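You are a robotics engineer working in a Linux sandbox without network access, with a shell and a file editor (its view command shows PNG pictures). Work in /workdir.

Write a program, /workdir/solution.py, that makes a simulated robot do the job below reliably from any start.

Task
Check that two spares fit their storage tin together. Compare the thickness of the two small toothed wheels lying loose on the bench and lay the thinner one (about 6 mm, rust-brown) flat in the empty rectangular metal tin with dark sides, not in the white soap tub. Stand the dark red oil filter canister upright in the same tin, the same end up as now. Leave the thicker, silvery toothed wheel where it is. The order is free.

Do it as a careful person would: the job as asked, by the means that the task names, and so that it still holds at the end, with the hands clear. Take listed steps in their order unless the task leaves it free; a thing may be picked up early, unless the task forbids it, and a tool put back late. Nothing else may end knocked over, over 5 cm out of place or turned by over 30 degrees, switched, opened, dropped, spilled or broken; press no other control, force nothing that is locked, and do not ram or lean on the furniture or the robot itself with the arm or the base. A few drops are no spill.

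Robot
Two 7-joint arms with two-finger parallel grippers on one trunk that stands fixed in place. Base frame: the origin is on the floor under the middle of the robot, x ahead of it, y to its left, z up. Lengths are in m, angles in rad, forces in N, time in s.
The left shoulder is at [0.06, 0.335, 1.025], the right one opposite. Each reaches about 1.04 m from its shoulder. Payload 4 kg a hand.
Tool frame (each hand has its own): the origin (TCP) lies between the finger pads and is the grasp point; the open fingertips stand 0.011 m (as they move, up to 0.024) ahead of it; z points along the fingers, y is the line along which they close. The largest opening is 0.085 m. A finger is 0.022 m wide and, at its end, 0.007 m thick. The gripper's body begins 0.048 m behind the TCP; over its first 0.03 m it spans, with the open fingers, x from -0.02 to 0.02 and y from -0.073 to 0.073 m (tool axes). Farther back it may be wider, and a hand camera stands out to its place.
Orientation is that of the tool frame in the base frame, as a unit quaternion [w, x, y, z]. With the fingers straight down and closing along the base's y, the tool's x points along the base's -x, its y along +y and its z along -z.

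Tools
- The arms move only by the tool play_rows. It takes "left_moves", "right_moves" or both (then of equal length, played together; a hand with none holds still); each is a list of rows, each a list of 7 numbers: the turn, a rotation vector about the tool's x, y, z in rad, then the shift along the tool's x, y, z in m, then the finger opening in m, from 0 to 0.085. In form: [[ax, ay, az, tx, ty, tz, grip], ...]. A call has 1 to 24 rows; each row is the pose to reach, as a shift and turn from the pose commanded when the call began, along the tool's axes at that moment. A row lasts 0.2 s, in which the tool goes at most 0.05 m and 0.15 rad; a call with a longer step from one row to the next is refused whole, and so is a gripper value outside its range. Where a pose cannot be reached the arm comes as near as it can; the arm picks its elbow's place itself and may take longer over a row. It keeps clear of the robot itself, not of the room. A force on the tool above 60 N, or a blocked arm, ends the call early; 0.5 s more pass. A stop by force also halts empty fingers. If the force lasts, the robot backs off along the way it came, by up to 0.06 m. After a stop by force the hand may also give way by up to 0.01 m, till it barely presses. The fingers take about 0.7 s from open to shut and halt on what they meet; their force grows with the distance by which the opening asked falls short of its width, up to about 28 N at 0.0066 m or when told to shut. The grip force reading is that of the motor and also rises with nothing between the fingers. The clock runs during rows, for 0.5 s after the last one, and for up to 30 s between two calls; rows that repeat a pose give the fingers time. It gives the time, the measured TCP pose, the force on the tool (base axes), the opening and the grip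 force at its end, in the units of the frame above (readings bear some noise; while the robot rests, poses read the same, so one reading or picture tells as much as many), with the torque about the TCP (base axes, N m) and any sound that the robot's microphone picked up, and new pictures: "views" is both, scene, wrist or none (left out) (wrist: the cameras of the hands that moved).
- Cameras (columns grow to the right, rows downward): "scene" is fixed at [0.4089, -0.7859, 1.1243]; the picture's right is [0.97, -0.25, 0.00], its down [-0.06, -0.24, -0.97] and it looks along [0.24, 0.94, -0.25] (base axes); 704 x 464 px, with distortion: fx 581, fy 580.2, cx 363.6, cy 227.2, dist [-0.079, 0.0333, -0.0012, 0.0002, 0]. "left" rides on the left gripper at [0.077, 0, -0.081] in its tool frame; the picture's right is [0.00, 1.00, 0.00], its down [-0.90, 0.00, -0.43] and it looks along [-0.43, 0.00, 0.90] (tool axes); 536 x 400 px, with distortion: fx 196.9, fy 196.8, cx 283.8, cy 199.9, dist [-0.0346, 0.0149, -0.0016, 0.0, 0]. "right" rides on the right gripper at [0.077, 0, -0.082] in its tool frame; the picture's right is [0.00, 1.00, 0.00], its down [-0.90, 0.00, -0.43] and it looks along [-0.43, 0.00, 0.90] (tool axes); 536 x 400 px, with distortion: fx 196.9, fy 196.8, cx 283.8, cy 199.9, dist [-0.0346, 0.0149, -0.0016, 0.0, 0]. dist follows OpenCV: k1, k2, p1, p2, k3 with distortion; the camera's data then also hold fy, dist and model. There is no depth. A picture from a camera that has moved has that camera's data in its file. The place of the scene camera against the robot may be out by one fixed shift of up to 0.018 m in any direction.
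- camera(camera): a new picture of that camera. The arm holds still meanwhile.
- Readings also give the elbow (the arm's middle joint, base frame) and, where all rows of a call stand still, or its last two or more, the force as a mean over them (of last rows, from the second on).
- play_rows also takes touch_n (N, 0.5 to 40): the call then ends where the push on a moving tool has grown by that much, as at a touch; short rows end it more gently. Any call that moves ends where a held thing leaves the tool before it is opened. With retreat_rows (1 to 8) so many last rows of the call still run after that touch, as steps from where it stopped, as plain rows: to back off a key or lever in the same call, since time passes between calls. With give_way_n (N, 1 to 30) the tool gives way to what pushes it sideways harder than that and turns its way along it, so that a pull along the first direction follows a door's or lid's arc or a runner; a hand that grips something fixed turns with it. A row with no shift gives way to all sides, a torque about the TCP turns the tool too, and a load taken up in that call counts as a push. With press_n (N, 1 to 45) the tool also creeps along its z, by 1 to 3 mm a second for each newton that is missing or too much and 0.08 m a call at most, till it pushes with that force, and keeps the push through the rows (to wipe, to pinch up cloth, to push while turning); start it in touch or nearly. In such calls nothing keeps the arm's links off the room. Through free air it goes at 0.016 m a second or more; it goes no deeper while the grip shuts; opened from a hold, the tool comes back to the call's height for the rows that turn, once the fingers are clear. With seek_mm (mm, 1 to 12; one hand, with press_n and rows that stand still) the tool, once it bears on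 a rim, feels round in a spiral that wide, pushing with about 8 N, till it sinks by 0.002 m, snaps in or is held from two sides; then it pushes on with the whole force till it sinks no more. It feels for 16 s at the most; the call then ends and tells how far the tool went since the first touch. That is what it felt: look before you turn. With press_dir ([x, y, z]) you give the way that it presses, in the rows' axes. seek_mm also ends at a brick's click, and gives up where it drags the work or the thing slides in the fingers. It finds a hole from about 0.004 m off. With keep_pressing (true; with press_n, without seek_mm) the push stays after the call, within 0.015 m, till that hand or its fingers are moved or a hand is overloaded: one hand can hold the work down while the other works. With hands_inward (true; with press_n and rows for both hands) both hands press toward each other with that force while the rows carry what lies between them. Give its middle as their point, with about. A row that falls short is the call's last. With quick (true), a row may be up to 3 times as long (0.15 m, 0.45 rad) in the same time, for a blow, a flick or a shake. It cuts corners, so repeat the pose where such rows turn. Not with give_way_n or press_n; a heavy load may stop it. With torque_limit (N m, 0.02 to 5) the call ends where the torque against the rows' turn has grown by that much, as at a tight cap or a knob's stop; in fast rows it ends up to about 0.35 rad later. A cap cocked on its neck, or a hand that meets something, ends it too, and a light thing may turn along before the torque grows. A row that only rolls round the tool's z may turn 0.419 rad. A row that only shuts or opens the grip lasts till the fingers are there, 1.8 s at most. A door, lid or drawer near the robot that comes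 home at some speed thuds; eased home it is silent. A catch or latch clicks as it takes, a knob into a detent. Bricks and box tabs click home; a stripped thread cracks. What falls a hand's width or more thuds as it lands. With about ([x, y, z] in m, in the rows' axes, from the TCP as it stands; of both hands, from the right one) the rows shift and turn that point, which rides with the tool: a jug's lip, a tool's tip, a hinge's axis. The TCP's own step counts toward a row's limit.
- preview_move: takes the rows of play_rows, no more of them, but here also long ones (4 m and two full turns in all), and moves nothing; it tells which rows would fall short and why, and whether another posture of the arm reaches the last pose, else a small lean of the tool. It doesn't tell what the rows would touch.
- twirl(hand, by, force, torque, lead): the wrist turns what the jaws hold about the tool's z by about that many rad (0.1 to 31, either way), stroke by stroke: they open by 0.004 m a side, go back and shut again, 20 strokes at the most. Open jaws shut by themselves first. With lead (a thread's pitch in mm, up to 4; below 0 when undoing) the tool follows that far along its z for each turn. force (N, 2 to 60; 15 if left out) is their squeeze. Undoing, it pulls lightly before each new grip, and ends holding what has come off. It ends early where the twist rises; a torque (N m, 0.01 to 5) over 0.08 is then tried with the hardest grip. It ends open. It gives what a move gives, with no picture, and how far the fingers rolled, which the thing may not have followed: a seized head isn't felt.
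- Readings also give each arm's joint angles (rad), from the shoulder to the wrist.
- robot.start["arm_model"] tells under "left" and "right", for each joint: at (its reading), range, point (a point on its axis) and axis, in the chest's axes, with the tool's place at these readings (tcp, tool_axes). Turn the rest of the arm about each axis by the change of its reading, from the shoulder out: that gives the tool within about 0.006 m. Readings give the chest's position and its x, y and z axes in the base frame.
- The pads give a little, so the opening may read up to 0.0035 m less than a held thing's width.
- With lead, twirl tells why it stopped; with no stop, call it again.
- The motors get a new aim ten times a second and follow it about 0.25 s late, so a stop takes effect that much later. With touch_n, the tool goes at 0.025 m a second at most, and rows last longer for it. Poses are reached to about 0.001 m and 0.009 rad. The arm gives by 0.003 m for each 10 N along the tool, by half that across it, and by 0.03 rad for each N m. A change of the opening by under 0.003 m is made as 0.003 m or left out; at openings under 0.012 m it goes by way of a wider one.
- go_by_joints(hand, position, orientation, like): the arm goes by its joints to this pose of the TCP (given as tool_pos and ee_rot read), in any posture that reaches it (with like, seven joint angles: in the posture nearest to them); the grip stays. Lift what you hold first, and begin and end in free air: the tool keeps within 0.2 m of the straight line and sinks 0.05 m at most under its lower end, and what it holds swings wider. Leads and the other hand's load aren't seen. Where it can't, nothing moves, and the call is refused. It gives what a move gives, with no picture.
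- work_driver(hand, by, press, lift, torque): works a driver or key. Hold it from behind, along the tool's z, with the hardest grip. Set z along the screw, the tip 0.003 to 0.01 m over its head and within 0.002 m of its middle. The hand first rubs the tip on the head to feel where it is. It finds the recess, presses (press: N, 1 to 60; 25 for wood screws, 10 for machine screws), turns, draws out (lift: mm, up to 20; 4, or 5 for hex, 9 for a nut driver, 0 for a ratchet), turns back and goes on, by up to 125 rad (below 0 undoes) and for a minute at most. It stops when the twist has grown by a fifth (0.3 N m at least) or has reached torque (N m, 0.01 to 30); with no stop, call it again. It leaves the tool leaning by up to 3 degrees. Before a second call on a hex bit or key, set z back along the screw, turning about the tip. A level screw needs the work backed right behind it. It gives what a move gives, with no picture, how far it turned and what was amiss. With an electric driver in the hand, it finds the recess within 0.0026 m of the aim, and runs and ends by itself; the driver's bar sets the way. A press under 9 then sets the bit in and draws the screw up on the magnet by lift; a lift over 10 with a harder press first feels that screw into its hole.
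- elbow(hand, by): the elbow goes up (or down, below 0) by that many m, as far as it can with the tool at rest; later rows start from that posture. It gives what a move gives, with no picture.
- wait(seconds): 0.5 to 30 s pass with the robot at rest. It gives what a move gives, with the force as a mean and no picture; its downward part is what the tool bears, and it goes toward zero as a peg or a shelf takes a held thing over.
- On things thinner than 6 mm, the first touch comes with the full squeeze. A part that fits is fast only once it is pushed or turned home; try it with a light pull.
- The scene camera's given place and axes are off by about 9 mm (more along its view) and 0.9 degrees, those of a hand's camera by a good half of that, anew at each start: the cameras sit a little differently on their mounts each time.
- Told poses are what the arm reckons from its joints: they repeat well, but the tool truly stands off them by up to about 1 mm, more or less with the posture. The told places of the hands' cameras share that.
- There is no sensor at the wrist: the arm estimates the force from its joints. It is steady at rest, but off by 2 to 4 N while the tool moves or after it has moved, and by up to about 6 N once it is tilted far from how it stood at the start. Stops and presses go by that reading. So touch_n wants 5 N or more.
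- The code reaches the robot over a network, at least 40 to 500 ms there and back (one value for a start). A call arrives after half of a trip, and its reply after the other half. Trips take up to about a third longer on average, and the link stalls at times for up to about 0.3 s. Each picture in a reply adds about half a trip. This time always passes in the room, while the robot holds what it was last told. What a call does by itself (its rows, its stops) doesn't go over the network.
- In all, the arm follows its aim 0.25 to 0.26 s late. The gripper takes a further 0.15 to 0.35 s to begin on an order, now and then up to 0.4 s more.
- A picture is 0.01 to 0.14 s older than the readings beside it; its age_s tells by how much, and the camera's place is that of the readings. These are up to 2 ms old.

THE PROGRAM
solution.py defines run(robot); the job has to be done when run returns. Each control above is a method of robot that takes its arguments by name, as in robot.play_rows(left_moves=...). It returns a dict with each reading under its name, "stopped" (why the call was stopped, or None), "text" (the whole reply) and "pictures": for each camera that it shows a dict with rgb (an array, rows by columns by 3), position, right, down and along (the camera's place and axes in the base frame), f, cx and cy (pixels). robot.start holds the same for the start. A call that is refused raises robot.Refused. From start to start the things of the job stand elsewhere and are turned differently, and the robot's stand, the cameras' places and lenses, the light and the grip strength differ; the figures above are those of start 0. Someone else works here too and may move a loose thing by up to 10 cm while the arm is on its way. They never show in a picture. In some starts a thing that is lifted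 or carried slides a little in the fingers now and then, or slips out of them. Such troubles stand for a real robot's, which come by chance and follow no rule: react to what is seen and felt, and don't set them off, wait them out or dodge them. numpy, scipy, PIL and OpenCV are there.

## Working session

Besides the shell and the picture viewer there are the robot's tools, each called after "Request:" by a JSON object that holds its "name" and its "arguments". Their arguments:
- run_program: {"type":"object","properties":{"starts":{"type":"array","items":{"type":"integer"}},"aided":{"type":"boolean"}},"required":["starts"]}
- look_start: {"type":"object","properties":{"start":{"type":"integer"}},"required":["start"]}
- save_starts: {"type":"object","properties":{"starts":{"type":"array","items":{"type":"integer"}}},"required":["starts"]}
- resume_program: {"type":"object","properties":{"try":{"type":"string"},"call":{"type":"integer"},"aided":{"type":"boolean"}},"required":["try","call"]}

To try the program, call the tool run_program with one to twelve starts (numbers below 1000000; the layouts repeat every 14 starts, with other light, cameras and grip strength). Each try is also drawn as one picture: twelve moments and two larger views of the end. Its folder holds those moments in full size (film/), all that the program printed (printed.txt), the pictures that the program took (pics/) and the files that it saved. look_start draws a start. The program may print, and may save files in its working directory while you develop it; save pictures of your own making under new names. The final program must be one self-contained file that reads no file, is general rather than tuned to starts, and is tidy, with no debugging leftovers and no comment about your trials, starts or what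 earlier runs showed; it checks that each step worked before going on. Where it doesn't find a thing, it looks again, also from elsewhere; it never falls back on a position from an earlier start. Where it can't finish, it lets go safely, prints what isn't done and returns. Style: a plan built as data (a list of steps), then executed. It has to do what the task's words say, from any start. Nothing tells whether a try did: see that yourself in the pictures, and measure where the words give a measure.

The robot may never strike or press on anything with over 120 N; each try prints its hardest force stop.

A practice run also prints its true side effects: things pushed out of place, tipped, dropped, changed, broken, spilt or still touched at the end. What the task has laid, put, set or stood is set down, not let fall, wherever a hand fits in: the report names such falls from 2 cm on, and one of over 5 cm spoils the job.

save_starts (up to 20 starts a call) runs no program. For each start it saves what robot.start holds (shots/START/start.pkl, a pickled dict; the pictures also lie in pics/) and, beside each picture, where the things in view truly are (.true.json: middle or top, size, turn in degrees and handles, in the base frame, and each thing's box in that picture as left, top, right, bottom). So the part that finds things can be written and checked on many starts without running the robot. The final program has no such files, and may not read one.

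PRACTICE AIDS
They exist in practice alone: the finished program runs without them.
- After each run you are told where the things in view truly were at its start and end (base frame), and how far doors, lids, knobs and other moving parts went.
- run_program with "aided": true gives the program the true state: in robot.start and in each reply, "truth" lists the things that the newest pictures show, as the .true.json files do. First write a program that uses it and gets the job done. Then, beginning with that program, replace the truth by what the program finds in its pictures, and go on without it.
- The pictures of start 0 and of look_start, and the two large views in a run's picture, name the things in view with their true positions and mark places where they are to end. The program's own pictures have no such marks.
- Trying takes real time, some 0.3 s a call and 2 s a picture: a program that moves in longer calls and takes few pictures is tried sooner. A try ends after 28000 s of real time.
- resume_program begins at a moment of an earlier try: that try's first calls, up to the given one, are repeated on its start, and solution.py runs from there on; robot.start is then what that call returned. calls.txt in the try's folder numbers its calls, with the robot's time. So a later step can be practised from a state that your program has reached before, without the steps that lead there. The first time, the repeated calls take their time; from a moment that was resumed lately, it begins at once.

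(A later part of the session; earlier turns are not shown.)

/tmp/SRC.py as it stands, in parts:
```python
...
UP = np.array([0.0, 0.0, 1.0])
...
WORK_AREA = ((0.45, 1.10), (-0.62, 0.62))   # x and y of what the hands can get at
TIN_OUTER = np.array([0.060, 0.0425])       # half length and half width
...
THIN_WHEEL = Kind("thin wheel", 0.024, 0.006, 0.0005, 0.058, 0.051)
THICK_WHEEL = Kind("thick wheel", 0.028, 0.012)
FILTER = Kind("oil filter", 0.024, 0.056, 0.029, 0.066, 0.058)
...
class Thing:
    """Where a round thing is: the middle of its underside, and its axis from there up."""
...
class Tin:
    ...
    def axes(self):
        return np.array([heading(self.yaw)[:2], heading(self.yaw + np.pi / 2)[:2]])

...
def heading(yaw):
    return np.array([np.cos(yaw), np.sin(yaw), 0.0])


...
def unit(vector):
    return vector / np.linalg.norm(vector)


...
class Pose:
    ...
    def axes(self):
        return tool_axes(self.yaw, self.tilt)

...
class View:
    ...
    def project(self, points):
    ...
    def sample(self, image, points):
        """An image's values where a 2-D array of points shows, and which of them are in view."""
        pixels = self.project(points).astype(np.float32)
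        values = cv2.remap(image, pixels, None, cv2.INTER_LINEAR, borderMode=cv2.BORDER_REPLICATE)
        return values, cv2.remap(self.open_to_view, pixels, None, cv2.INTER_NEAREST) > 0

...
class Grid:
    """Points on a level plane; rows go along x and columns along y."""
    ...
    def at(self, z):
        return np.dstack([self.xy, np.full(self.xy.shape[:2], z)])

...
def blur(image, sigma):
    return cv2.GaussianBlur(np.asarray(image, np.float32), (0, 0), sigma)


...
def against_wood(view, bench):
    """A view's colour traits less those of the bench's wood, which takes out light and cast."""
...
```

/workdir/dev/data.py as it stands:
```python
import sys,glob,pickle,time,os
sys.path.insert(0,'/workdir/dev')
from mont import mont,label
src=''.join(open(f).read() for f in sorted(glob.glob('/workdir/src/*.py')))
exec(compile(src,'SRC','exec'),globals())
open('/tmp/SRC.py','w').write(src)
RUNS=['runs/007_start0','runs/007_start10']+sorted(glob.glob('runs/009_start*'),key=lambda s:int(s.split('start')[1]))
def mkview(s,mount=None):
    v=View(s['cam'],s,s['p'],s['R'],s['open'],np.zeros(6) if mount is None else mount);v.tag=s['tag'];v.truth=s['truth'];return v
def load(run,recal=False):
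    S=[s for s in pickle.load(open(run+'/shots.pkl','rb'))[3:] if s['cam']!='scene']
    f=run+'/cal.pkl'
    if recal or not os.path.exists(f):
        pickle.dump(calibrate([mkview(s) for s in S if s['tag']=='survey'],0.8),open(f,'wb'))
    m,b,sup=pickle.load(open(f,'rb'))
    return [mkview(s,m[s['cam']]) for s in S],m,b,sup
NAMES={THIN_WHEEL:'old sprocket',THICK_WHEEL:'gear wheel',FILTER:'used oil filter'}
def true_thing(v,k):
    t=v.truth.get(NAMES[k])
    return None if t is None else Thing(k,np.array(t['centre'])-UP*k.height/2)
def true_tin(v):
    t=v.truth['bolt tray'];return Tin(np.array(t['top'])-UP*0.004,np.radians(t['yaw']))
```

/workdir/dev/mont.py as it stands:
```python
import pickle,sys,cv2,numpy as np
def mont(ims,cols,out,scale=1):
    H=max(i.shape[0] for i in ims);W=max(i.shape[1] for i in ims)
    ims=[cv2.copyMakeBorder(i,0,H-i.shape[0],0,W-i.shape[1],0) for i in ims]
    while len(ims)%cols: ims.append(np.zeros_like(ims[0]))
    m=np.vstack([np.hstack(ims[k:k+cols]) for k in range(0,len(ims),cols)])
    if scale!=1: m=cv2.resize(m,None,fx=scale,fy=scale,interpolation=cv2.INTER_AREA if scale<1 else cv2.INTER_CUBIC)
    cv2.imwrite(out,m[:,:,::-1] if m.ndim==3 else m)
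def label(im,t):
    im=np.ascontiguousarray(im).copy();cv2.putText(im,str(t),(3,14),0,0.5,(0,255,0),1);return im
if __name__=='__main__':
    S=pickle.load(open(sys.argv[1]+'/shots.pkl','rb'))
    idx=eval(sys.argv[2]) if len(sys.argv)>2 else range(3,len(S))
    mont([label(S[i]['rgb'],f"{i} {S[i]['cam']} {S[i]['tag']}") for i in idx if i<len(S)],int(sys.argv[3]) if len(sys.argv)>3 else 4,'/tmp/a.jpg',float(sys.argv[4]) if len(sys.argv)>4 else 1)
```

```bash
cd /workdir; cat > src/30_vision.py <<'E'
# ------------------------------------------------------------------ finding things

# Each round thing shows as the hull of some rings (height, radius), less a spot of another
# colour: a wheel's bore, the filter's steel cap.  A wheel's ring runs through its teeth.
RINGS = {THIN_WHEEL: (((0.001, 0.0215), (0.006, 0.0215)), ((0.004, 0.0075),)),
         THICK_WHEEL: (((0.003, 0.0245), (0.012, 0.0245)), ((0.009, 0.006),)),
         FILTER: (((0.0, 0.021), (0.004, 0.024), (0.046, 0.024), (0.051, 0.02)),
                  ((0.052, 0.009), (0.056, 0.009)))}
ANGLES = np.linspace(0, 2 * np.pi, 40, endpoint=False)
CIRCLE = np.column_stack([np.cos(ANGLES), np.sin(ANGLES)])
GOOD_MATCH = 0.6

# How far a fit may go from its guess: ahead, sideways, up, and leaning about the first two.
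STANDING = (0.02, 0.02, 0, 0, 0)
ANYHOW = (0.02, 0.02, 0.02, 0.6, 0.6)
IN_HAND = (0.002, 0.002, 0.004, 0, 0.05)


def ramp(values, low, high):
    return np.clip((values - low) / (high - low), 0, 1)


def read_colours(view, bench):
    """Give a view, for each kind of thing, how much each pixel has that thing's colour."""
    view.traits = against_wood(view, bench)
    light, warmth, redness = np.moveaxis(view.traits, -1, 0)
    view.grey = ramp(-warmth, 0.15, 0.55)
    view.red = cv2.dilate(np.uint8(blur(redness, 1.0) > 0.2), np.ones((5, 5))) > 0
    view.shade = {THIN_WHEEL: ramp(redness, 0.015, 0.085) * ramp(warmth, -0.6, -0.35) * ~view.red,
                  THICK_WHEEL: view.grey * ramp(light, -0.9, -0.4),
                  FILTER: ramp(redness, 0.08, 0.26)}


def ring_points(thing, rings):
    across = unit(np.cross(thing.axis, np.eye(3)[np.argmin(np.abs(thing.axis))]))
    circle = CIRCLE @ np.array([across, np.cross(thing.axis, across)])
    return np.concatenate([thing.foot + height * thing.axis + radius * circle for height, radius in rings])


def tin_walls(tin):
    """Each wall's outward direction and its four corners."""
    corners = [tin.foot[:2] + (TIN_OUTER * signs) @ tin.axes for signs in ((1, -1), (1, 1), (-1, 1), (-1, -1))]
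    for k in range(4):
        ends = corners[k], corners[(k + 1) % 4]
        yield heading(tin.yaw + k * np.pi / 2), np.array([[*xy, z] for xy in ends for z in (tin.foot[2], tin.top)])


class Patch:
    """The pixels of one view round a thing, to hold the thing's outline against."""

    def __init__(self, view, thing, tin):
        self.view = view
        usable = view.open_to_view.copy()
        if thing.kind is not FILTER:
            usable[view.red] = 0
        for outward, corners in tin_walls(tin) if tin else ():
            if (outward @ (view.position - corners[0])) * (outward @ (thing.middle - corners[0])) < 0:
                cv2.fillConvexPoly(usable, cv2.convexHull(np.int32(view.project(corners))), 0)
        outline = view.project(ring_points(thing, RINGS[thing.kind][0]))
        self.per_metre = view.focal[0] / max((thing.middle - view.position) @ view.axes[:, 2], 0.03)
        margin = 0.011 * self.per_metre
        low, high = outline.min(0) - margin, outline.max(0) + margin
        stride = max(1, int(np.sqrt(np.prod(high - low)) / 45))
        lines = [np.arange(int(a), int(b) + 1, stride) for a, b in zip(low, high)]
        pixels = np.stack(np.meshgrid(*lines), axis=-1).reshape(-1, 2)
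        beyond = (pixels @ CIRCLE.T - (outline @ CIRCLE.T).max(0)).max(1)
        inside = np.all((pixels >= 0) & (pixels < usable.shape[::-1]), axis=1)
        inside[inside] = usable[pixels[inside, 1], pixels[inside, 0]] > 0
        self.share = inside[beyond < 0].mean() if np.any(beyond < 0) else 0.0
        pixels = pixels[inside & (beyond < margin)]
        self.along = np.float32(pixels @ CIRCLE.T)
        self.seen = view.shade[thing.kind][pixels[:, 1], pixels[:, 0]]
        self.softness = max(1.5, 0.001 * self.per_metre, stride)

    def cover(self, thing, rings, softness):
        outline = self.view.project(ring_points(thing, rings))
        beyond = (self.along - (outline @ CIRCLE.T).max(0)).max(1)
        return 0.5 - 0.5 * np.tanh(beyond / softness)

    def expected(self, thing):
        body, spot = RINGS[thing.kind]
        teeth = 0.0 if thing.kind is FILTER else 0.002 * self.per_metre
        cover = self.cover(thing, body, max(self.softness, teeth))
        facing = thing.axis @ unit(self.view.position - thing.foot - thing.axis * thing.kind.height)
        shows = ramp(facing, -0.1, 0.1) if thing.kind is FILTER else 1.0
        return cover * (1 - shows * self.cover(thing, spot, self.softness))


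def fit_thing(views, guess, tin=None, leeway=STANDING, yaw=0.0):
    """Move a guess until its outline lies best on the views; None if too little of it shows."""
    leeway = np.array(leeway, float)
    free = leeway > 0
    frame = Rotation.from_rotvec(UP * yaw).as_matrix()

    def moved(values):
        step = np.zeros(5)
        step[free] = values * leeway[free]
        axis = Rotation.from_rotvec(frame[:, :2] @ step[3:]).apply(guess.axis)
        return Thing(guess.kind, guess.middle + frame @ step[:3] - axis * guess.kind.height / 2, axis)

    def residuals(values):
        thing = moved(values)
        return np.concatenate([patch.expected(thing) - patch.seen for patch in patches] + [values])

    values = np.zeros(free.sum())
    for _ in range(3):
        before = moved(values)
        patches = [patch for patch in (Patch(view, before, tin) for view in views) if patch.share > 0.3]
        if sum(patch.share for patch in patches) < 0.45:
            return None
        values = optimize.least_squares(lambda v: residuals(v - 10), values + 10, diff_step=1e-4,
                                        xtol=1e-4, ftol=1e-4, max_nfev=25).x - 10
        thing = moved(values)
        if np.linalg.norm(thing.foot - before.foot) < 0.002 and thing.axis @ before.axis > 0.995:
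            break
    pairs = [(patch.expected(thing), patch.seen) for patch in patches]
    thing.match = float(sum(np.minimum(*pair).sum() for pair in pairs)
                        / max(sum(np.maximum(*pair).sum() for pair in pairs), 1e-6))
    return thing


def mean_top_view(views, images, grid, z):
    """The mean of some images on a level plane, and how many views see each cell."""
    samples = [view.sample(image, grid.at(z)) for view, image in zip(views, images)]
    count = sum(seen.astype(np.float32) for _, seen in samples)
    return sum(values * seen for values, seen in samples) / np.maximum(count, 1), count


def highest_peaks(score, apart, number):
    peaks = np.argwhere(score == ndimage.maximum_filter(score, size=(apart,) * 2 + score.shape[2:]))
    order = np.argsort(-score[tuple(peaks.T)])[:number]
    return [tuple(peak) for peak in peaks[order]]


def blobs(views, kind, bench, grid):
    """The likeliest places for a round patch of a kind's size and colour."""
    shade, _ = mean_top_view(views, [view.shade[kind] for view in views], grid, bench + kind.height / 2)
    radius = kind.radius / grid.pitch
    offsets = np.arange(-int(1.7 * radius), int(1.7 * radius) + 1)
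    distance = np.hypot(*np.meshgrid(offsets, offsets)) / radius
    disc, surround = distance < 0.9, (distance > 1.2) & (distance < 1.7)
    score = cv2.filter2D(shade, -1, np.float32(disc / disc.sum() - surround / surround.sum()))
    return [grid.xy[peak] for peak in highest_peaks(score, int(2 * radius), 4) if score[peak] > 0.15]

E
cat > dev/t_fit.py <<'E'
from data import *
from collections import defaultdict
A=defaultdict(list)
for r in RUNS:
    V,m,b,sup=load(r)
    for v in V: read_colours(v,b)
    S=[v for v in V if v.tag=='survey'];tin=true_tin(S[-1]);t0=time.time();line=r[9:]
    for k in NAMES:
        tr=true_thing(S[-1],k)
        c=[fit_thing(S,Thing(k,np.append(xy,b)),tin) for xy in blobs(S,k,b,Grid(WORK_AREA,0.002))]
        c=sorted([x for x in c if x],key=lambda x:-x.match)
        line+=f' | {np.round((c[0].foot-tr.foot)[:2]*1000,1)} {np.round([x.match for x in c[:3]],2)}'
    print(line,'%.1fs'%(time.time()-t0))
    for v in V:
        if v.tag=='survey' or v.tag.startswith('lost'): continue
        for k in (THIN_WHEEL,FILTER):
            if NAMES[k] not in v.tag and not v.tag.startswith('after'): continue
            tr=true_thing(v,k);held=v.tag.startswith(('hover','in'))
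            yaw=np.arctan2(v.tool_rotation[1,0],v.tool_rotation[0,0])
            f=fit_thing([v],replace(tr,foot=tr.foot+(0 if held else np.array([0.003,0.002,0]))),true_tin(v),IN_HAND if held else STANDING,yaw)
            if f: A[k.name,v.tag].append([*(Rotation.from_rotvec(-UP*yaw).apply(f.foot-tr.foot)*1000),np.degrees(f.lean),f.match])
for n,a in sorted(A.items()):
    a=np.array(a);print(n,len(a),'mean',np.round(a.mean(0),2),'sd',np.round(a.std(0)[:3],2),'max',np.round(np.abs(a).max(0)[:4],1),'minmatch',round(a[:,4].min(),2))
E
python3 dev/t_fit.py
```

```text
start0 | [-0.1  0.4] [0.78 0.47 0.37] | [ 363.9 -234.5] [0.75 0.75 0.63] | [0.3 0.4] [0.87 0.46 0.42] 2.1s
start10 | [-0.2 -0.7] [0.75 0.41 0.39] | [0.9 0.6] [0.73 0.7  0.51] | [ 0.3 -0.4] [0.86 0.29] 2.4s
start2 | [ 0.6 -0.6] [0.71 0.36 0.33] | [1.4 0.6] [0.69 0.56 0.56] | [-0.4 -1. ] [0.87 0.34] 3.4s
start3 | [-0.3  0.4] [0.68 0.36 0.31] | [0.8 2.1] [0.75 0.59 0.5 ] | [-0.1  0.3] [0.85 0.34] 2.9s
start4 | [-0.  -0.2] [0.78 0.35 0.33] | [0.6 1.4] [0.75 0.69 0.49] | [0.2 0.2] [0.84 0.32] 2.8s
start5 | [ 0.1 -1.4] [0.8  0.36 0.18] | [-0.4  0.9] [0.78 0.77 0.72] | [-0.   0.2] [0.88 0.47 0.41] 2.0s
start6 | [-0.3 -0.3] [0.74 0.29 0.17] | [0.2 0. ] [0.75 0.58 0.54] | [0.4 0.3] [0.85 0.44 0.39] 4.4s
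start7 | [0.6 0.6] [0.71 0.35 0.32] | [ 365.6 -232.1] [0.74 0.73 0.68] | [0.2 0.1] [0.87 0.45 0.39] 2.5s
start8 | [ 0.1 -0.2] [0.7  0.39 0.33] | [-0.  1.] [0.73 0.59 0.55] | [0.8 0.2] [0.89 0.45 0.44] 4.2s
start9 | [0.5 0.2] [0.75] | [-0.1  1.2] [0.73 0.57 0.54] | [-0.1  1.4] [0.86 0.37] 1.8s
start12 | [0.8 0.3] [0.65 0.44 0.37] | [0.6 1.1] [0.76 0.75 0.67] | [0.5 0.2] [0.91 0.46 0.39] 2.7s
start13 | [ 0.4 -0.2] [0.77 0.28 0.28] | [ 367.9 -232.9] [0.78 0.75 0.66] | [1.2 1. ] [0.89 0.44 0.39] 2.5s
start14 | [-0.2  0.7] [0.79 0.48 0.34] | [-1.3  0.9] [0.78 0.75 0.68] | [-0.9 -0.3] [0.88 0.44 0.39] 2.7s
start15 | [ 1.2 -0.1] [0.77 0.35 0.26] | [0.5 0.7] [0.77 0.74 0.59] | [1.  0.4] [0.9  0.44 0.39] 2.7s
('oil filter', 'after old sprocket') 9 mean [ 0.13 -0.72  0.    0.    0.87] sd [0.66 1.12 0.  ] max [1.2 1.7 0.  0. ] minmatch 0.81
('oil filter', 'after used oil filter') 14 mean [0.09 0.41 0.   0.   0.81] sd [0.52 0.8  0.  ] max [0.9 1.9 0.  0. ] minmatch 0.78
('oil filter', 'after2 old sprocket') 10 mean [-0.05 -0.35  0.    0.    0.87] sd [0.52 0.88 0.  ] max [0.8 1.7 0.  0. ] minmatch 0.83
('oil filter', 'after2 used oil filter') 14 mean [-0.05  0.65  0.    0.    0.79] sd [0.37 0.89 0.  ] max [0.6 2.3 0.  0. ] minmatch 0.76
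('oil filter', 'high used oil filter') 21 mean [ 0.42 -0.06  0.    0.    0.86] sd [0.5  0.77 0.  ] max [1.9 1.9 0.  0. ] minmatch 0.84
('oil filter', 'hover used oil filter') 30 mean [-0.41  0.01 -1.62  0.58  0.88] sd [0.73 0.53 1.25] max [1.8 1.2 4.6 1.6] minmatch 0.84
('oil filter', 'in used oil filter') 14 mean [-0.42  0.07 -0.69  0.84  0.86] sd [1.04 0.73 1.73] max [3.2 1.9 3.7 3.6] minmatch 0.83
('oil filter', 'low used oil filter') 21 mean [ 0.37 -0.11  0.    0.    0.87] sd [0.61 0.69 0.  ] max [2.1 1.6 0.  0. ] minmatch 0.83
('oil filter', 'shut used oil filter') 20 mean [ 0.44 -0.15  0.    0.    0.87] sd [0.57 0.65 0.  ] max [2.1 1.5 0.  0. ] minmatch 0.85
('thin wheel', 'after old sprocket') 14 mean [ 0.17 -0.02  0.    0.    0.71] sd [0.67 0.47 0.  ] max [1.  1.1 0.  0. ] minmatch 0.44
('thin wheel', 'after used oil filter') 14 mean [-0.1   0.28  0.    0.    0.77] sd [0.61 0.74 0.  ] max [1.  1.5 0.  0. ] minmatch 0.72
('thin wheel', 'after2 old sprocket') 14 mean [-0.5  -0.2   0.    0.    0.65] sd [0.7  0.75 0.  ] max [1.5 1.9 0.  0. ] minmatch 0.54
('thin wheel', 'after2 used oil filter') 14 mean [-0.68  0.14  0.    0.    0.71] sd [0.61 0.91 0.  ] max [1.7 1.9 0.  0. ] minmatch 0.64
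('thin wheel', 'high old sprocket') 27 mean [ 0.12 -0.35  0.    0.    0.73] sd [0.71 0.46 0.  ] max [1.5 1.3 0.  0. ] minmatch 0.67
('thin wheel', 'hover old sprocket') 29 mean [ 1.23 -0.16  2.53  0.6   0.78] sd [1.39 0.33 3.36] max [ 4.1  0.9 11.1  2.4] minmatch 0.66
('thin wheel', 'in old sprocket') 14 mean [ 1.41 -0.31  2.13  0.5   0.77] sd [1.63 0.31 3.5 ] max [3.8 0.7 6.3 1.6] minmatch 0.65
('thin wheel', 'low old sprocket') 26 mean [ 0.14 -0.42  0.    0.    0.74] sd [0.7  0.49 0.  ] max [1.6 1.4 0.  0. ] minmatch 0.68
('thin wheel', 'shut old sprocket') 24 mean [ 0.15 -0.42  0.    0.    0.77] sd [0.73 0.54 0.  ] max [2.4 1.5 0.  0. ] minmatch 0.72
```

```bash
cd /workdir; ls; ls dev src runs | head -120; cat src/10_geometry.py
```

```text
dev
pics
runs
shots
solution.py
src
start0
dev:
data.py
dev_kin.py
dev_list.py
exp1.py
exp2.py
exp3.py
exp4.py
explib.py
mont.py
t_cal.py
t_fit.py
t_stats.py
t_traits.py

runs:
002_start10
003_start0
004_start1
004_start11
004_start14
004_start5
005_start13
006_start13
007_start0
007_start10
007_start3
008_start1
008_start10
008_start11
009_start12
009_start13
009_start14
009_start15
009_start2
009_start3
009_start4
009_start5
009_start6
009_start7
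009_start8
009_start9

src:
10_geometry.py
20_camera.py
30_vision.py
"""Lay the thin toothed wheel and stand the oil filter in the metal tin.

Lengths are in m and angles in rad, in the robot's base frame.  The hands work with their
cameras on the side away from the robot, and lean outward where the arm needs the reach.
"""
from dataclasses import dataclass, field, replace
from functools import lru_cache
from itertools import combinations

import cv2
import numpy as np
from scipy import ndimage, optimize
from scipy.spatial.transform import Rotation

# ------------------------------------------------------------------ the robot and the things

UP = np.array([0.0, 0.0, 1.0])
SIDE = {"left": 1.0, "right": -1.0}
SHOULDER = {hand: np.array([0.06, 0.335 * side, 1.025]) for hand, side in SIDE.items()}
WRIST_TO_TCP = 0.3095
EASY_REACH, FULL_REACH = 0.705, 0.730       # from the shoulder to the wrist
WIDE_OPEN = 0.085
FINGER_HALF_WIDTH = 0.011

BENCH_HEIGHT = 0.80                         # a first guess; it is measured by sight and touch
WORK_AREA = ((0.45, 1.10), (-0.62, 0.62))   # x and y of what the hands can get at

TIN_OUTER = np.array([0.060, 0.0425])       # half length and half width
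TIN_INNER = np.array([0.057, 0.0395])
TIN_HEIGHT, TIN_FLOOR = 0.029, 0.004
CARRY_HEIGHT = TIN_HEIGHT + 0.012           # of a carried thing's foot, over the bench
TRAVEL_HEIGHT = 0.13                        # of an empty hand's TCP, over the bench


@dataclass(frozen=True)
class Kind:
    """A round thing's size, and how the fingers take it."""
    name: str
    radius: float
    height: float
    grip_height: float = 0.0    # of the fingers' lowest corner, over the thing's foot
    approach: float = 0.0       # opening on the way down to it
    release: float = 0.0        # opening that lets it go inside the tin


THIN_WHEEL = Kind("thin wheel", 0.024, 0.006, 0.0005, 0.058, 0.051)
THICK_WHEEL = Kind("thick wheel", 0.028, 0.012)
FILTER = Kind("oil filter", 0.024, 0.056, 0.029, 0.066, 0.058)


@dataclass
class Thing:
    """Where a round thing is: the middle of its underside, and its axis from there up."""
    kind: Kind
    foot: np.ndarray
    axis: np.ndarray = field(default_factory=UP.copy)
    match: float = 1.0

    @property
    def middle(self):
        return self.foot + self.axis * self.kind.height / 2

    @property
    def lean(self):
        return float(np.arccos(np.clip(self.axis[2], -1, 1)))

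    @property
    def top(self):
        rise = abs(self.axis[2]) * self.kind.height / 2 + np.sin(self.lean) * self.kind.radius
        return self.middle[2] + rise

    def distance(self, xy):
        """Level distance from points to the thing's outline; negative inside it."""
        radius = self.kind.radius + np.sin(self.lean) * self.kind.height / 4
        return np.linalg.norm(xy - self.middle[:2], axis=-1) - radius


@dataclass
class Tin:
    """Where the tin is: the middle of its underside, and the direction of its long sides."""
    foot: np.ndarray
    yaw: float
    match: float = 1.0

    @property
    def axes(self):
        return np.array([heading(self.yaw)[:2], heading(self.yaw + np.pi / 2)[:2]])

    @property
    def top(self):
        return self.foot[2] + TIN_HEIGHT

    @property
    def floor(self):
        return self.foot[2] + TIN_FLOOR

    def local(self, xy):
        return (xy - self.foot[:2]) @ self.axes.T

    def spot(self, local):
        return np.append(self.foot[:2] + local @ self.axes, self.floor)

    def inset(self, xy):
        """How far points lie inside the walls."""
        return np.min(TIN_INNER - np.abs(self.local(xy)), axis=-1)

    def distance(self, xy):
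        """Level distance from points to the walls, from either side."""
        beyond = np.abs(self.local(xy)) - TIN_OUTER
        outside = np.linalg.norm(np.maximum(beyond, 0), axis=-1) + np.minimum(beyond.max(-1), 0)
        return np.maximum(outside, self.inset(xy))

    def holds(self, thing):
        return self.inset(thing.middle[:2]) > thing.kind.radius - 0.004


def heading(yaw):
    return np.array([np.cos(yaw), np.sin(yaw), 0.0])


def bearing(hand, point):
    """The direction from a shoulder to a point."""
    dx, dy = point[:2] - SHOULDER[hand][:2]
    return float(np.arctan2(dy, dx))


def unit(vector):
    return vector / np.linalg.norm(vector)


def tool_axes(yaw, tilt):
    """The tool's axes with its fingers down, leaning by tilt toward yaw and closing level."""
    z = np.sin(tilt) * heading(yaw) - np.cos(tilt) * UP
    x = np.cos(tilt) * heading(yaw) + np.sin(tilt) * UP
    return np.column_stack([x, np.cross(z, x), z])


@dataclass(frozen=True)
class Pose:
    """A pose of the tool."""
    position: np.ndarray
    yaw: float
    tilt: float

    @property
    def axes(self):
        return tool_axes(self.yaw, self.tilt)

    @staticmethod
    def putting(tool_point, at, yaw, tilt):
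        """The pose that brings a point of the tool frame to a place."""
        return Pose(at - tool_axes(yaw, tilt) @ tool_point, yaw, tilt)

    def shifted(self, by):
        return replace(self, position=self.position + by)

    def at_height(self, z):
        return self.shifted(UP * (z - self.position[2]))

    def place(self, tool_points):
        return self.position + tool_points @ self.axes.T

    def toward(self, other, part):
        return Pose(self.position + part * (other.position - self.position),
                    self.yaw + part * (other.yaw - self.yaw),
                    self.tilt + part * (other.tilt - self.tilt))

    def stretch(self, hand):
        """How far the wrist is from the shoulder."""
        return np.linalg.norm(self.position - WRIST_TO_TCP * self.axes[:, 2] - SHOULDER[hand])

    def within_reach(self, hand):
        """The pose, drawn level toward the shoulder as far as the arm needs."""
        pose = self
        for _ in range(100):
            if pose.stretch(hand) <= FULL_REACH - 0.005:
                break
            pose = pose.shifted(-0.003 * heading(bearing(hand, pose.position)))
        return pose


def tip_length(opening):
    """How far the fingertips stand ahead of the TCP: they swing on links as they close."""
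    sideways = 0.037 - (0.0854 - opening) / 2
    return np.sqrt(0.0575 ** 2 - sideways ** 2) - 0.033


def finger_corner(opening):
    """The middle between the fingers' lowest corners, in the tool frame."""
    return np.array([-FINGER_HALF_WIDTH, 0.0, tip_length(opening)])


def hand_boxes(opening):
    """The gripper as boxes in the tool frame: ranges of x, y and z."""
    gap, tip = opening / 2, tip_length(opening)
    one_side = [((-0.011, 0.011), (gap, gap + 0.007), (tip - 0.006, tip)),
                ((-0.011, 0.011), (gap, gap + 0.0135), (tip - 0.0375, tip - 0.006)),
                ((-0.0135, 0.0135), (gap, gap + 0.031), (tip - 0.046, tip - 0.0375)),
                ((-0.02, 0.02), (max(gap - 0.008, 0), gap + 0.031), (-0.078, tip - 0.044))]
    other_side = [(x, (-y[1], -y[0]), z) for x, y, z in one_side]
    body = [((-0.02, 0.02), (-0.04, 0.04), (-0.078, -0.048)),
            ((-0.04, 0.04), (-0.04, 0.04), (-0.12, -0.095)),
            ((-0.06, -0.035), (-0.018, 0.018), (-0.12, -0.083))]
    return one_side + other_side + body


@lru_cache(maxsize=None)
def hand_points(opening):
    """Points all over the gripper and its camera, in the tool frame."""
    camera = ((0.063, 0.097), (-0.014, 0.014), (-0.108, -0.075))
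    points = []
    for box in hand_boxes(opening) + [camera]:
        pitch = 0.0045 if box[2][1] > -0.005 else 0.009
        lines = [np.linspace(low, high, int(np.ceil((high - low) / pitch)) + 1) for low, high in box]
        grid = np.stack(np.meshgrid(*lines, indexing="ij"), axis=-1)
        skin = np.ones(grid.shape[:3], bool)
        skin[1:-1, 1:-1, :-1] = False
        points.append(grid[skin])
    return np.concatenate(points)


def grip_point(kind, tilt):
    """Where a standing thing's foot should be in the tool frame for the pads to hold it well."""
    ahead = min(FINGER_HALF_WIDTH, max(0.0015, kind.height / 16) / max(np.tan(tilt), 1e-6))
    return finger_corner(2 * kind.radius) + tool_axes(0, tilt).T @ [ahead, 0, -kind.grip_height]


def clearance(points, obstacles):
    """The least gap between points and things, on a way straight down to where the points are."""
    least = 1.0
    for obstacle in obstacles:
        low = points[points[:, 2] < obstacle.top + 0.02]
        if len(low):
            level, over = obstacle.distance(low[:, :2]), low[:, 2] - obstacle.top
            gaps = np.where(over > 0, np.hypot(np.maximum(level, 0), over), level)
            least = min(least, float(gaps.min()))
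    return least
```

```bash
cd /workdir; cat src/20_camera.py; cat src/30_vision.py
```

```text
# ------------------------------------------------------------------ the hand cameras

CAMERA_IN_TOOL = np.array([0.077, 0.0, -0.082])


class View:
    """One picture of a hand camera.  mount is that camera's error: a shift, then a turn."""

    def __init__(self, hand, picture, tool_position, tool_rotation, opening, mount):
        self.hand, self.opening = hand, opening
        self.tool_position, self.tool_rotation = tool_position, tool_rotation
        self.rgb = np.asarray(picture["rgb"], np.float32)
        self.told_position = np.asarray(picture["position"], float)
        told = np.column_stack([picture["right"], picture["down"], picture["along"]])
        self.told_axes = Rotation.from_matrix(told).as_matrix()
        self.focal = np.array([picture["f"], picture.get("fy", picture["f"])])
        self.centre = np.array([picture["cx"], picture["cy"]])
        self.dist = np.asarray(picture.get("dist", np.zeros(5)), float)
        self.hidden = []
        self.set_mount(mount)

    def camera(self, mount):
        turn = Rotation.from_rotvec(mount[3:6]).as_matrix()
        return self.told_position + self.told_axes @ mount[:3], self.told_axes @ turn

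    def set_mount(self, mount):
        self.position, self.axes = self.camera(mount)
        self.open_to_view = np.ones(self.rgb.shape[:2], np.uint8)
        self.open_to_view[[0, -1], :] = self.open_to_view[:, [0, -1]] = 0
        margin = 0.0015 if np.any(mount) else 0.008
        for box in hand_boxes(self.opening):
            spans = [np.linspace(low - margin, high + margin, 3) for low, high in box]
            points = np.stack(np.meshgrid(*spans), axis=-1).reshape(-1, 3)
            self.hide(self.tool_position + points @ self.tool_rotation.T)

    def hide(self, points):
        """Leave out of all searches what lies behind the hull of these points."""
        ahead = points[(points - self.position) @ self.axes[:, 2] > 0.01]
        if len(ahead) >= 3:
            cv2.fillConvexPoly(self.open_to_view, cv2.convexHull(np.int32(self.project(ahead))), 0)

    def project(self, points):
        local = (points - self.position) @ self.axes
        flat = local[..., :2] / np.maximum(local[..., 2:], 1e-3)
        x, y = flat[..., 0], flat[..., 1]
        k1, k2, p1, p2, k3 = self.dist
        r2 = np.minimum(x * x + y * y, 4.0)
        radial = 1 + r2 * (k1 + r2 * (k2 + r2 * k3))
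        xy = np.clip(x * y, -4, 4)
        bent = np.stack([x * radial + 2 * p1 * xy + p2 * (r2 + 2 * np.minimum(x * x, 4)),
                         y * radial + 2 * p2 * xy + p1 * (r2 + 2 * np.minimum(y * y, 4))], axis=-1)
        return np.clip(bent * self.focal + self.centre, -3000, 3000)

    def sample(self, image, points):
        """An image's values where a 2-D array of points shows, and which of them are in view."""
        pixels = self.project(points).astype(np.float32)
        values = cv2.remap(image, pixels, None, cv2.INTER_LINEAR, borderMode=cv2.BORDER_REPLICATE)
        return values, cv2.remap(self.open_to_view, pixels, None, cv2.INTER_NEAREST) > 0

    def sees(self, points):
        """The share of the points that are in view."""
        return float(self.sample(self.rgb, np.reshape(points, (1, -1, 3)))[1].mean())


class Grid:
    """Points on a level plane; rows go along x and columns along y."""

    def __init__(self, area, pitch):
        self.pitch = pitch
        self.origin = np.array([area[0][0], area[1][0]])
        lines = [np.arange(low, high, pitch) for low, high in area]
        self.xy = np.stack(np.meshgrid(*lines, indexing="ij"), axis=-1)

    @staticmethod
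    def around(point, reach, pitch):
        return Grid([(value - reach, value + reach) for value in point[:2]], pitch)

    def at(self, z):
        return np.dstack([self.xy, np.full(self.xy.shape[:2], z)])

    def look_up(self, image, xy):
        cells = np.moveaxis((np.asarray(xy) - self.origin) / self.pitch, -1, 0)
        return ndimage.map_coordinates(image, cells.reshape(2, -1), order=1).reshape(cells.shape[1:])


def blur(image, sigma):
    return cv2.GaussianBlur(np.asarray(image, np.float32), (0, 0), sigma)


def masked_blur(image, mask, sigma):
    return blur(image * mask, sigma) / np.maximum(blur(mask, sigma), 1e-3)


def colour_traits(rgb):
    """Lightness, warmth (brown against grey) and redness (red against brown), as log ratios."""
    r, g, b = np.moveaxis(np.log(blur(rgb, 0.7) + 12.0), -1, 0)
    return np.dstack([(r + g + b) / 3, r - b, r + b - 2 * g])


def against_wood(view, bench):
    """A view's colour traits less those of the bench's wood, which takes out light and cast."""
    traits = colour_traits(view.rgb)
    values, seen = view.sample(traits, Grid(WORK_AREA, 0.004).at(bench))
    values = values[seen]
    if len(values) < 50:
        values = traits[view.open_to_view > 0]
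    warm = values[values[:, 1] > 0.6 * np.percentile(values[:, 1], 85)]
    wood = np.median(warm if len(warm) else values, axis=0)
    traits -= wood
    traits[..., 1] /= np.clip(wood[1], 0.3, 0.9)
    return traits


def is_wood(traits):
    light, warmth, redness = np.moveaxis(traits, -1, 0)
    return (np.abs(light) < 0.6) & (np.abs(warmth) < 0.55) & (np.abs(redness) < 0.09)


def grain_matches(first, second, grid, reach):
    """Pairs of places where two top views of the bench show the same patch of wood."""
    (grain_a, wood_a), (grain_b, wood_b) = first, second
    half = 22
    edge = half + reach
    both = cv2.blur((wood_a & wood_b).astype(np.float32), (2 * half + 9,) * 2) > 0.97
    pairs = []
    for i in range(edge, both.shape[0] - edge, 16):
        for j in range(edge, both.shape[1] - edge, 16):
            if not both[i, j]:
                continue
            score = cv2.matchTemplate(grain_b[i - edge:i + edge + 1, j - edge:j + edge + 1],
                                      grain_a[i - half:i + half + 1, j - half:j + half + 1],
                                      cv2.TM_CCOEFF_NORMED)
            row, column = np.unravel_index(np.argmax(score), score.shape)
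            if score.max() > 0.6 and 0 < min(row, column) and max(row, column) < 2 * reach:
                shift = np.array([row, column]) - reach + peak_offset(score, row, column)
                pairs.append((grid.xy[i, j], grid.xy[i, j] + shift * grid.pitch))
    return np.reshape(pairs, (-1, 2, 2))


def peak_offset(score, row, column):
    """Where between the cells a peak truly lies."""
    lines = (score[row - 1:row + 2, column], score[row, column - 1:column + 2])
    return np.array([(a - c) / min(2 * (a - 2 * b + c), -1e-9) for a, b, c in lines])


def calibrate(views, bench):
    """Find each hand camera's mounting error, and the bench's height, from overlapping views.

    Gives the mounts, the height, and per hand the number of patches that agree to a millimetre.
    """
    hands = sorted({view.hand for view in views})
    grid = Grid(WORK_AREA, 0.00125)
    values = np.append(np.zeros(6 * len(hands)), bench)
    expected = values.copy()
    leeway = np.append(np.tile([0.005] * 3 + [0.01] * 3, len(hands)), 0.002)

    def mount_of(view, values):
        start = 6 * hands.index(view.hand)
        return values[start:start + 6]

    def landing(view, rays, values):
        position, axes = view.camera(mount_of(view, values))
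        rays = rays @ axes.T
        return position[:2] + rays[:, :2] * (values[-1] - position[2]) / rays[:, 2:]

    def misses(values):
        return [landing(a, rays_a, values) - landing(b, rays_b, values) for a, rays_a, b, rays_b in links]

    def residuals(values):
        return np.concatenate([*map(np.ravel, misses(values)), (values - expected) / leeway * 0.001])

    links = []
    for reach in (20, 6, 4):
        tops, links = [], []
        for view in views:
            traits, seen = view.sample(against_wood(view, values[-1]), grid.at(values[-1]))
            wood = cv2.erode(np.uint8(seen & is_wood(blur(traits, 1.5))), np.ones((7, 7))) > 0
            grain = (masked_blur(traits[..., 0], wood, 1.0) - masked_blur(traits[..., 0], wood, 7.0))
            tops.append((np.float32(grain * wood), wood))
        for (a, top_a), (b, top_b) in combinations(zip(views, tops), 2):
            pairs = grain_matches(top_a, top_b, grid, reach)
            if len(pairs):
                points = np.dstack([pairs, np.full(pairs.shape[:2], values[-1])])
                links.append((a, (points[:, 0] - a.position) @ a.axes, b, (points[:, 1] - b.position) @ b.axes))
        if not links:
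            break
        values = optimize.least_squares(residuals, values, loss="soft_l1", f_scale=0.002, x_scale=leeway).x
        values = optimize.least_squares(residuals, values, loss="cauchy", f_scale=0.0007, x_scale=leeway).x
        for view in views:
            view.set_mount(mount_of(view, values))
    support = dict.fromkeys(hands, 0)
    for (a, _, b, _), miss in zip(links, misses(values)):
        if a.hand == b.hand:
            support[a.hand] += int((np.linalg.norm(miss, axis=1) < 0.001).sum())
    return {hand: values[6 * k:6 * k + 6] for k, hand in enumerate(hands)}, float(values[-1]), support

# ------------------------------------------------------------------ finding things

# Each round thing shows as the hull of some rings (height, radius), less a spot of another
# colour: a wheel's bore, the filter's steel cap.  A wheel's ring runs through its teeth.
RINGS = {THIN_WHEEL: (((0.001, 0.0215), (0.006, 0.0215)), ((0.004, 0.0075),)),
         THICK_WHEEL: (((0.003, 0.0245), (0.012, 0.0245)), ((0.009, 0.006),)),
         FILTER: (((0.0, 0.021), (0.004, 0.024), (0.046, 0.024), (0.051, 0.02)),
                  ((0.052, 0.009), (0.056, 0.009)))}
ANGLES = np.linspace(0, 2 * np.pi, 40, endpoint=False)
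CIRCLE = np.column_stack([np.cos(ANGLES), np.sin(ANGLES)])
GOOD_MATCH = 0.6

# How far a fit may go from its guess: ahead, sideways, up, and leaning about the first two.
STANDING = (0.02, 0.02, 0, 0, 0)
ANYHOW = (0.02, 0.02, 0.02, 0.6, 0.6)
IN_HAND = (0.002, 0.002, 0.004, 0, 0.05)


def ramp(values, low, high):
    return np.clip((values - low) / (high - low), 0, 1)


def read_colours(view, bench):
    """Give a view, for each kind of thing, how much each pixel has that thing's colour."""
    view.traits = against_wood(view, bench)
    light, warmth, redness = np.moveaxis(view.traits, -1, 0)
    view.grey = ramp(-warmth, 0.15, 0.55)
    view.red = cv2.dilate(np.uint8(blur(redness, 1.0) > 0.2), np.ones((5, 5))) > 0
    view.shade = {THIN_WHEEL: ramp(redness, 0.015, 0.085) * ramp(warmth, -0.6, -0.35) * ~view.red,
                  THICK_WHEEL: view.grey * ramp(light, -0.9, -0.4),
                  FILTER: ramp(redness, 0.08, 0.26)}


def ring_points(thing, rings):
    across = unit(np.cross(thing.axis, np.eye(3)[np.argmin(np.abs(thing.axis))]))
    circle = CIRCLE @ np.array([across, np.cross(thing.axis, across)])
    return np.concatenate([thing.foot + height * thing.axis + radius * circle for height, radius in rings])


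def tin_walls(tin):
    """Each wall's outward direction and its four corners."""
    corners = [tin.foot[:2] + (TIN_OUTER * signs) @ tin.axes for signs in ((1, -1), (1, 1), (-1, 1), (-1, -1))]
    for k in range(4):
        ends = corners[k], corners[(k + 1) % 4]
        yield heading(tin.yaw + k * np.pi / 2), np.array([[*xy, z] for xy in ends for z in (tin.foot[2], tin.top)])


class Patch:
    """The pixels of one view round a thing, to hold the thing's outline against."""

    def __init__(self, view, thing, tin):
        self.view = view
        usable = view.open_to_view.copy()
        if thing.kind is not FILTER:
            usable[view.red] = 0
        for outward, corners in tin_walls(tin) if tin else ():
            if (outward @ (view.position - corners[0])) * (outward @ (thing.middle - corners[0])) < 0:
                cv2.fillConvexPoly(usable, cv2.convexHull(np.int32(view.project(corners))), 0)
        outline = view.project(ring_points(thing, RINGS[thing.kind][0]))
        self.per_metre = view.focal[0] / max((thing.middle - view.position) @ view.axes[:, 2], 0.03)
        margin = 0.011 * self.per_metre
        low, high = outline.min(0) - margin, outline.max(0) + margin
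        stride = max(1, int(np.sqrt(np.prod(high - low)) / 45))
        lines = [np.arange(int(a), int(b) + 1, stride) for a, b in zip(low, high)]
        pixels = np.stack(np.meshgrid(*lines), axis=-1).reshape(-1, 2)
        beyond = (pixels @ CIRCLE.T - (outline @ CIRCLE.T).max(0)).max(1)
        inside = np.all((pixels >= 0) & (pixels < usable.shape[::-1]), axis=1)
        inside[inside] = usable[pixels[inside, 1], pixels[inside, 0]] > 0
        self.share = inside[beyond < 0].mean() if np.any(beyond < 0) else 0.0
        pixels = pixels[inside & (beyond < margin)]
        self.along = np.float32(pixels @ CIRCLE.T)
        self.seen = view.shade[thing.kind][pixels[:, 1], pixels[:, 0]]
        self.softness = max(1.5, 0.001 * self.per_metre, stride)

    def cover(self, thing, rings, softness):
        outline = self.view.project(ring_points(thing, rings))
        beyond = (self.along - (outline @ CIRCLE.T).max(0)).max(1)
        return 0.5 - 0.5 * np.tanh(beyond / softness)

    def expected(self, thing):
        body, spot = RINGS[thing.kind]
        teeth = 0.0 if thing.kind is FILTER else 0.002 * self.per_metre
        cover = self.cover(thing, body, max(self.softness, teeth))
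        facing = thing.axis @ unit(self.view.position - thing.foot - thing.axis * thing.kind.height)
        shows = ramp(facing, -0.1, 0.1) if thing.kind is FILTER else 1.0
        return cover * (1 - shows * self.cover(thing, spot, self.softness))


def fit_thing(views, guess, tin=None, leeway=STANDING, yaw=0.0):
    """Move a guess until its outline lies best on the views; None if too little of it shows."""
    leeway = np.array(leeway, float)
    free = leeway > 0
    frame = Rotation.from_rotvec(UP * yaw).as_matrix()

    def moved(values):
        step = np.zeros(5)
        step[free] = values * leeway[free]
        axis = Rotation.from_rotvec(frame[:, :2] @ step[3:]).apply(guess.axis)
        return Thing(guess.kind, guess.middle + frame @ step[:3] - axis * guess.kind.height / 2, axis)

    def residuals(values):
        thing = moved(values)
        return np.concatenate([patch.expected(thing) - patch.seen for patch in patches] + [values])

    values = np.zeros(free.sum())
    for _ in range(3):
        before = moved(values)
        patches = [patch for patch in (Patch(view, before, tin) for view in views) if patch.share > 0.3]
        if sum(patch.share for patch in patches) < 0.45:
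            return None
        values = optimize.least_squares(lambda v: residuals(v - 10), values + 10, diff_step=1e-4,
                                        xtol=1e-4, ftol=1e-4, max_nfev=25).x - 10
        thing = moved(values)
        if np.linalg.norm(thing.foot - before.foot) < 0.002 and thing.axis @ before.axis > 0.995:
            break
    pairs = [(patch.expected(thing), patch.seen) for patch in patches]
    thing.match = float(sum(np.minimum(*pair).sum() for pair in pairs)
                        / max(sum(np.maximum(*pair).sum() for pair in pairs), 1e-6))
    return thing


def mean_top_view(views, images, grid, z):
    """The mean of some images on a level plane, and how many views see each cell."""
    samples = [view.sample(image, grid.at(z)) for view, image in zip(views, images)]
    count = sum(seen.astype(np.float32) for _, seen in samples)
    return sum(values * seen for values, seen in samples) / np.maximum(count, 1), count


def highest_peaks(score, apart, number):
    peaks = np.argwhere(score == ndimage.maximum_filter(score, size=(apart,) * 2 + score.shape[2:]))
    order = np.argsort(-score[tuple(peaks.T)])[:number]
    return [tuple(peak) for peak in peaks[order]]


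def blobs(views, kind, bench, grid):
    """The likeliest places for a round patch of a kind's size and colour."""
    shade, _ = mean_top_view(views, [view.shade[kind] for view in views], grid, bench + kind.height / 2)
    radius = kind.radius / grid.pitch
    offsets = np.arange(-int(1.7 * radius), int(1.7 * radius) + 1)
    distance = np.hypot(*np.meshgrid(offsets, offsets)) / radius
    disc, surround = distance < 0.9, (distance > 1.2) & (distance < 1.7)
    score = cv2.filter2D(shade, -1, np.float32(disc / disc.sum() - surround / surround.sum()))
    return [grid.xy[peak] for peak in highest_peaks(score, int(2 * radius), 4) if score[peak] > 0.15]
```

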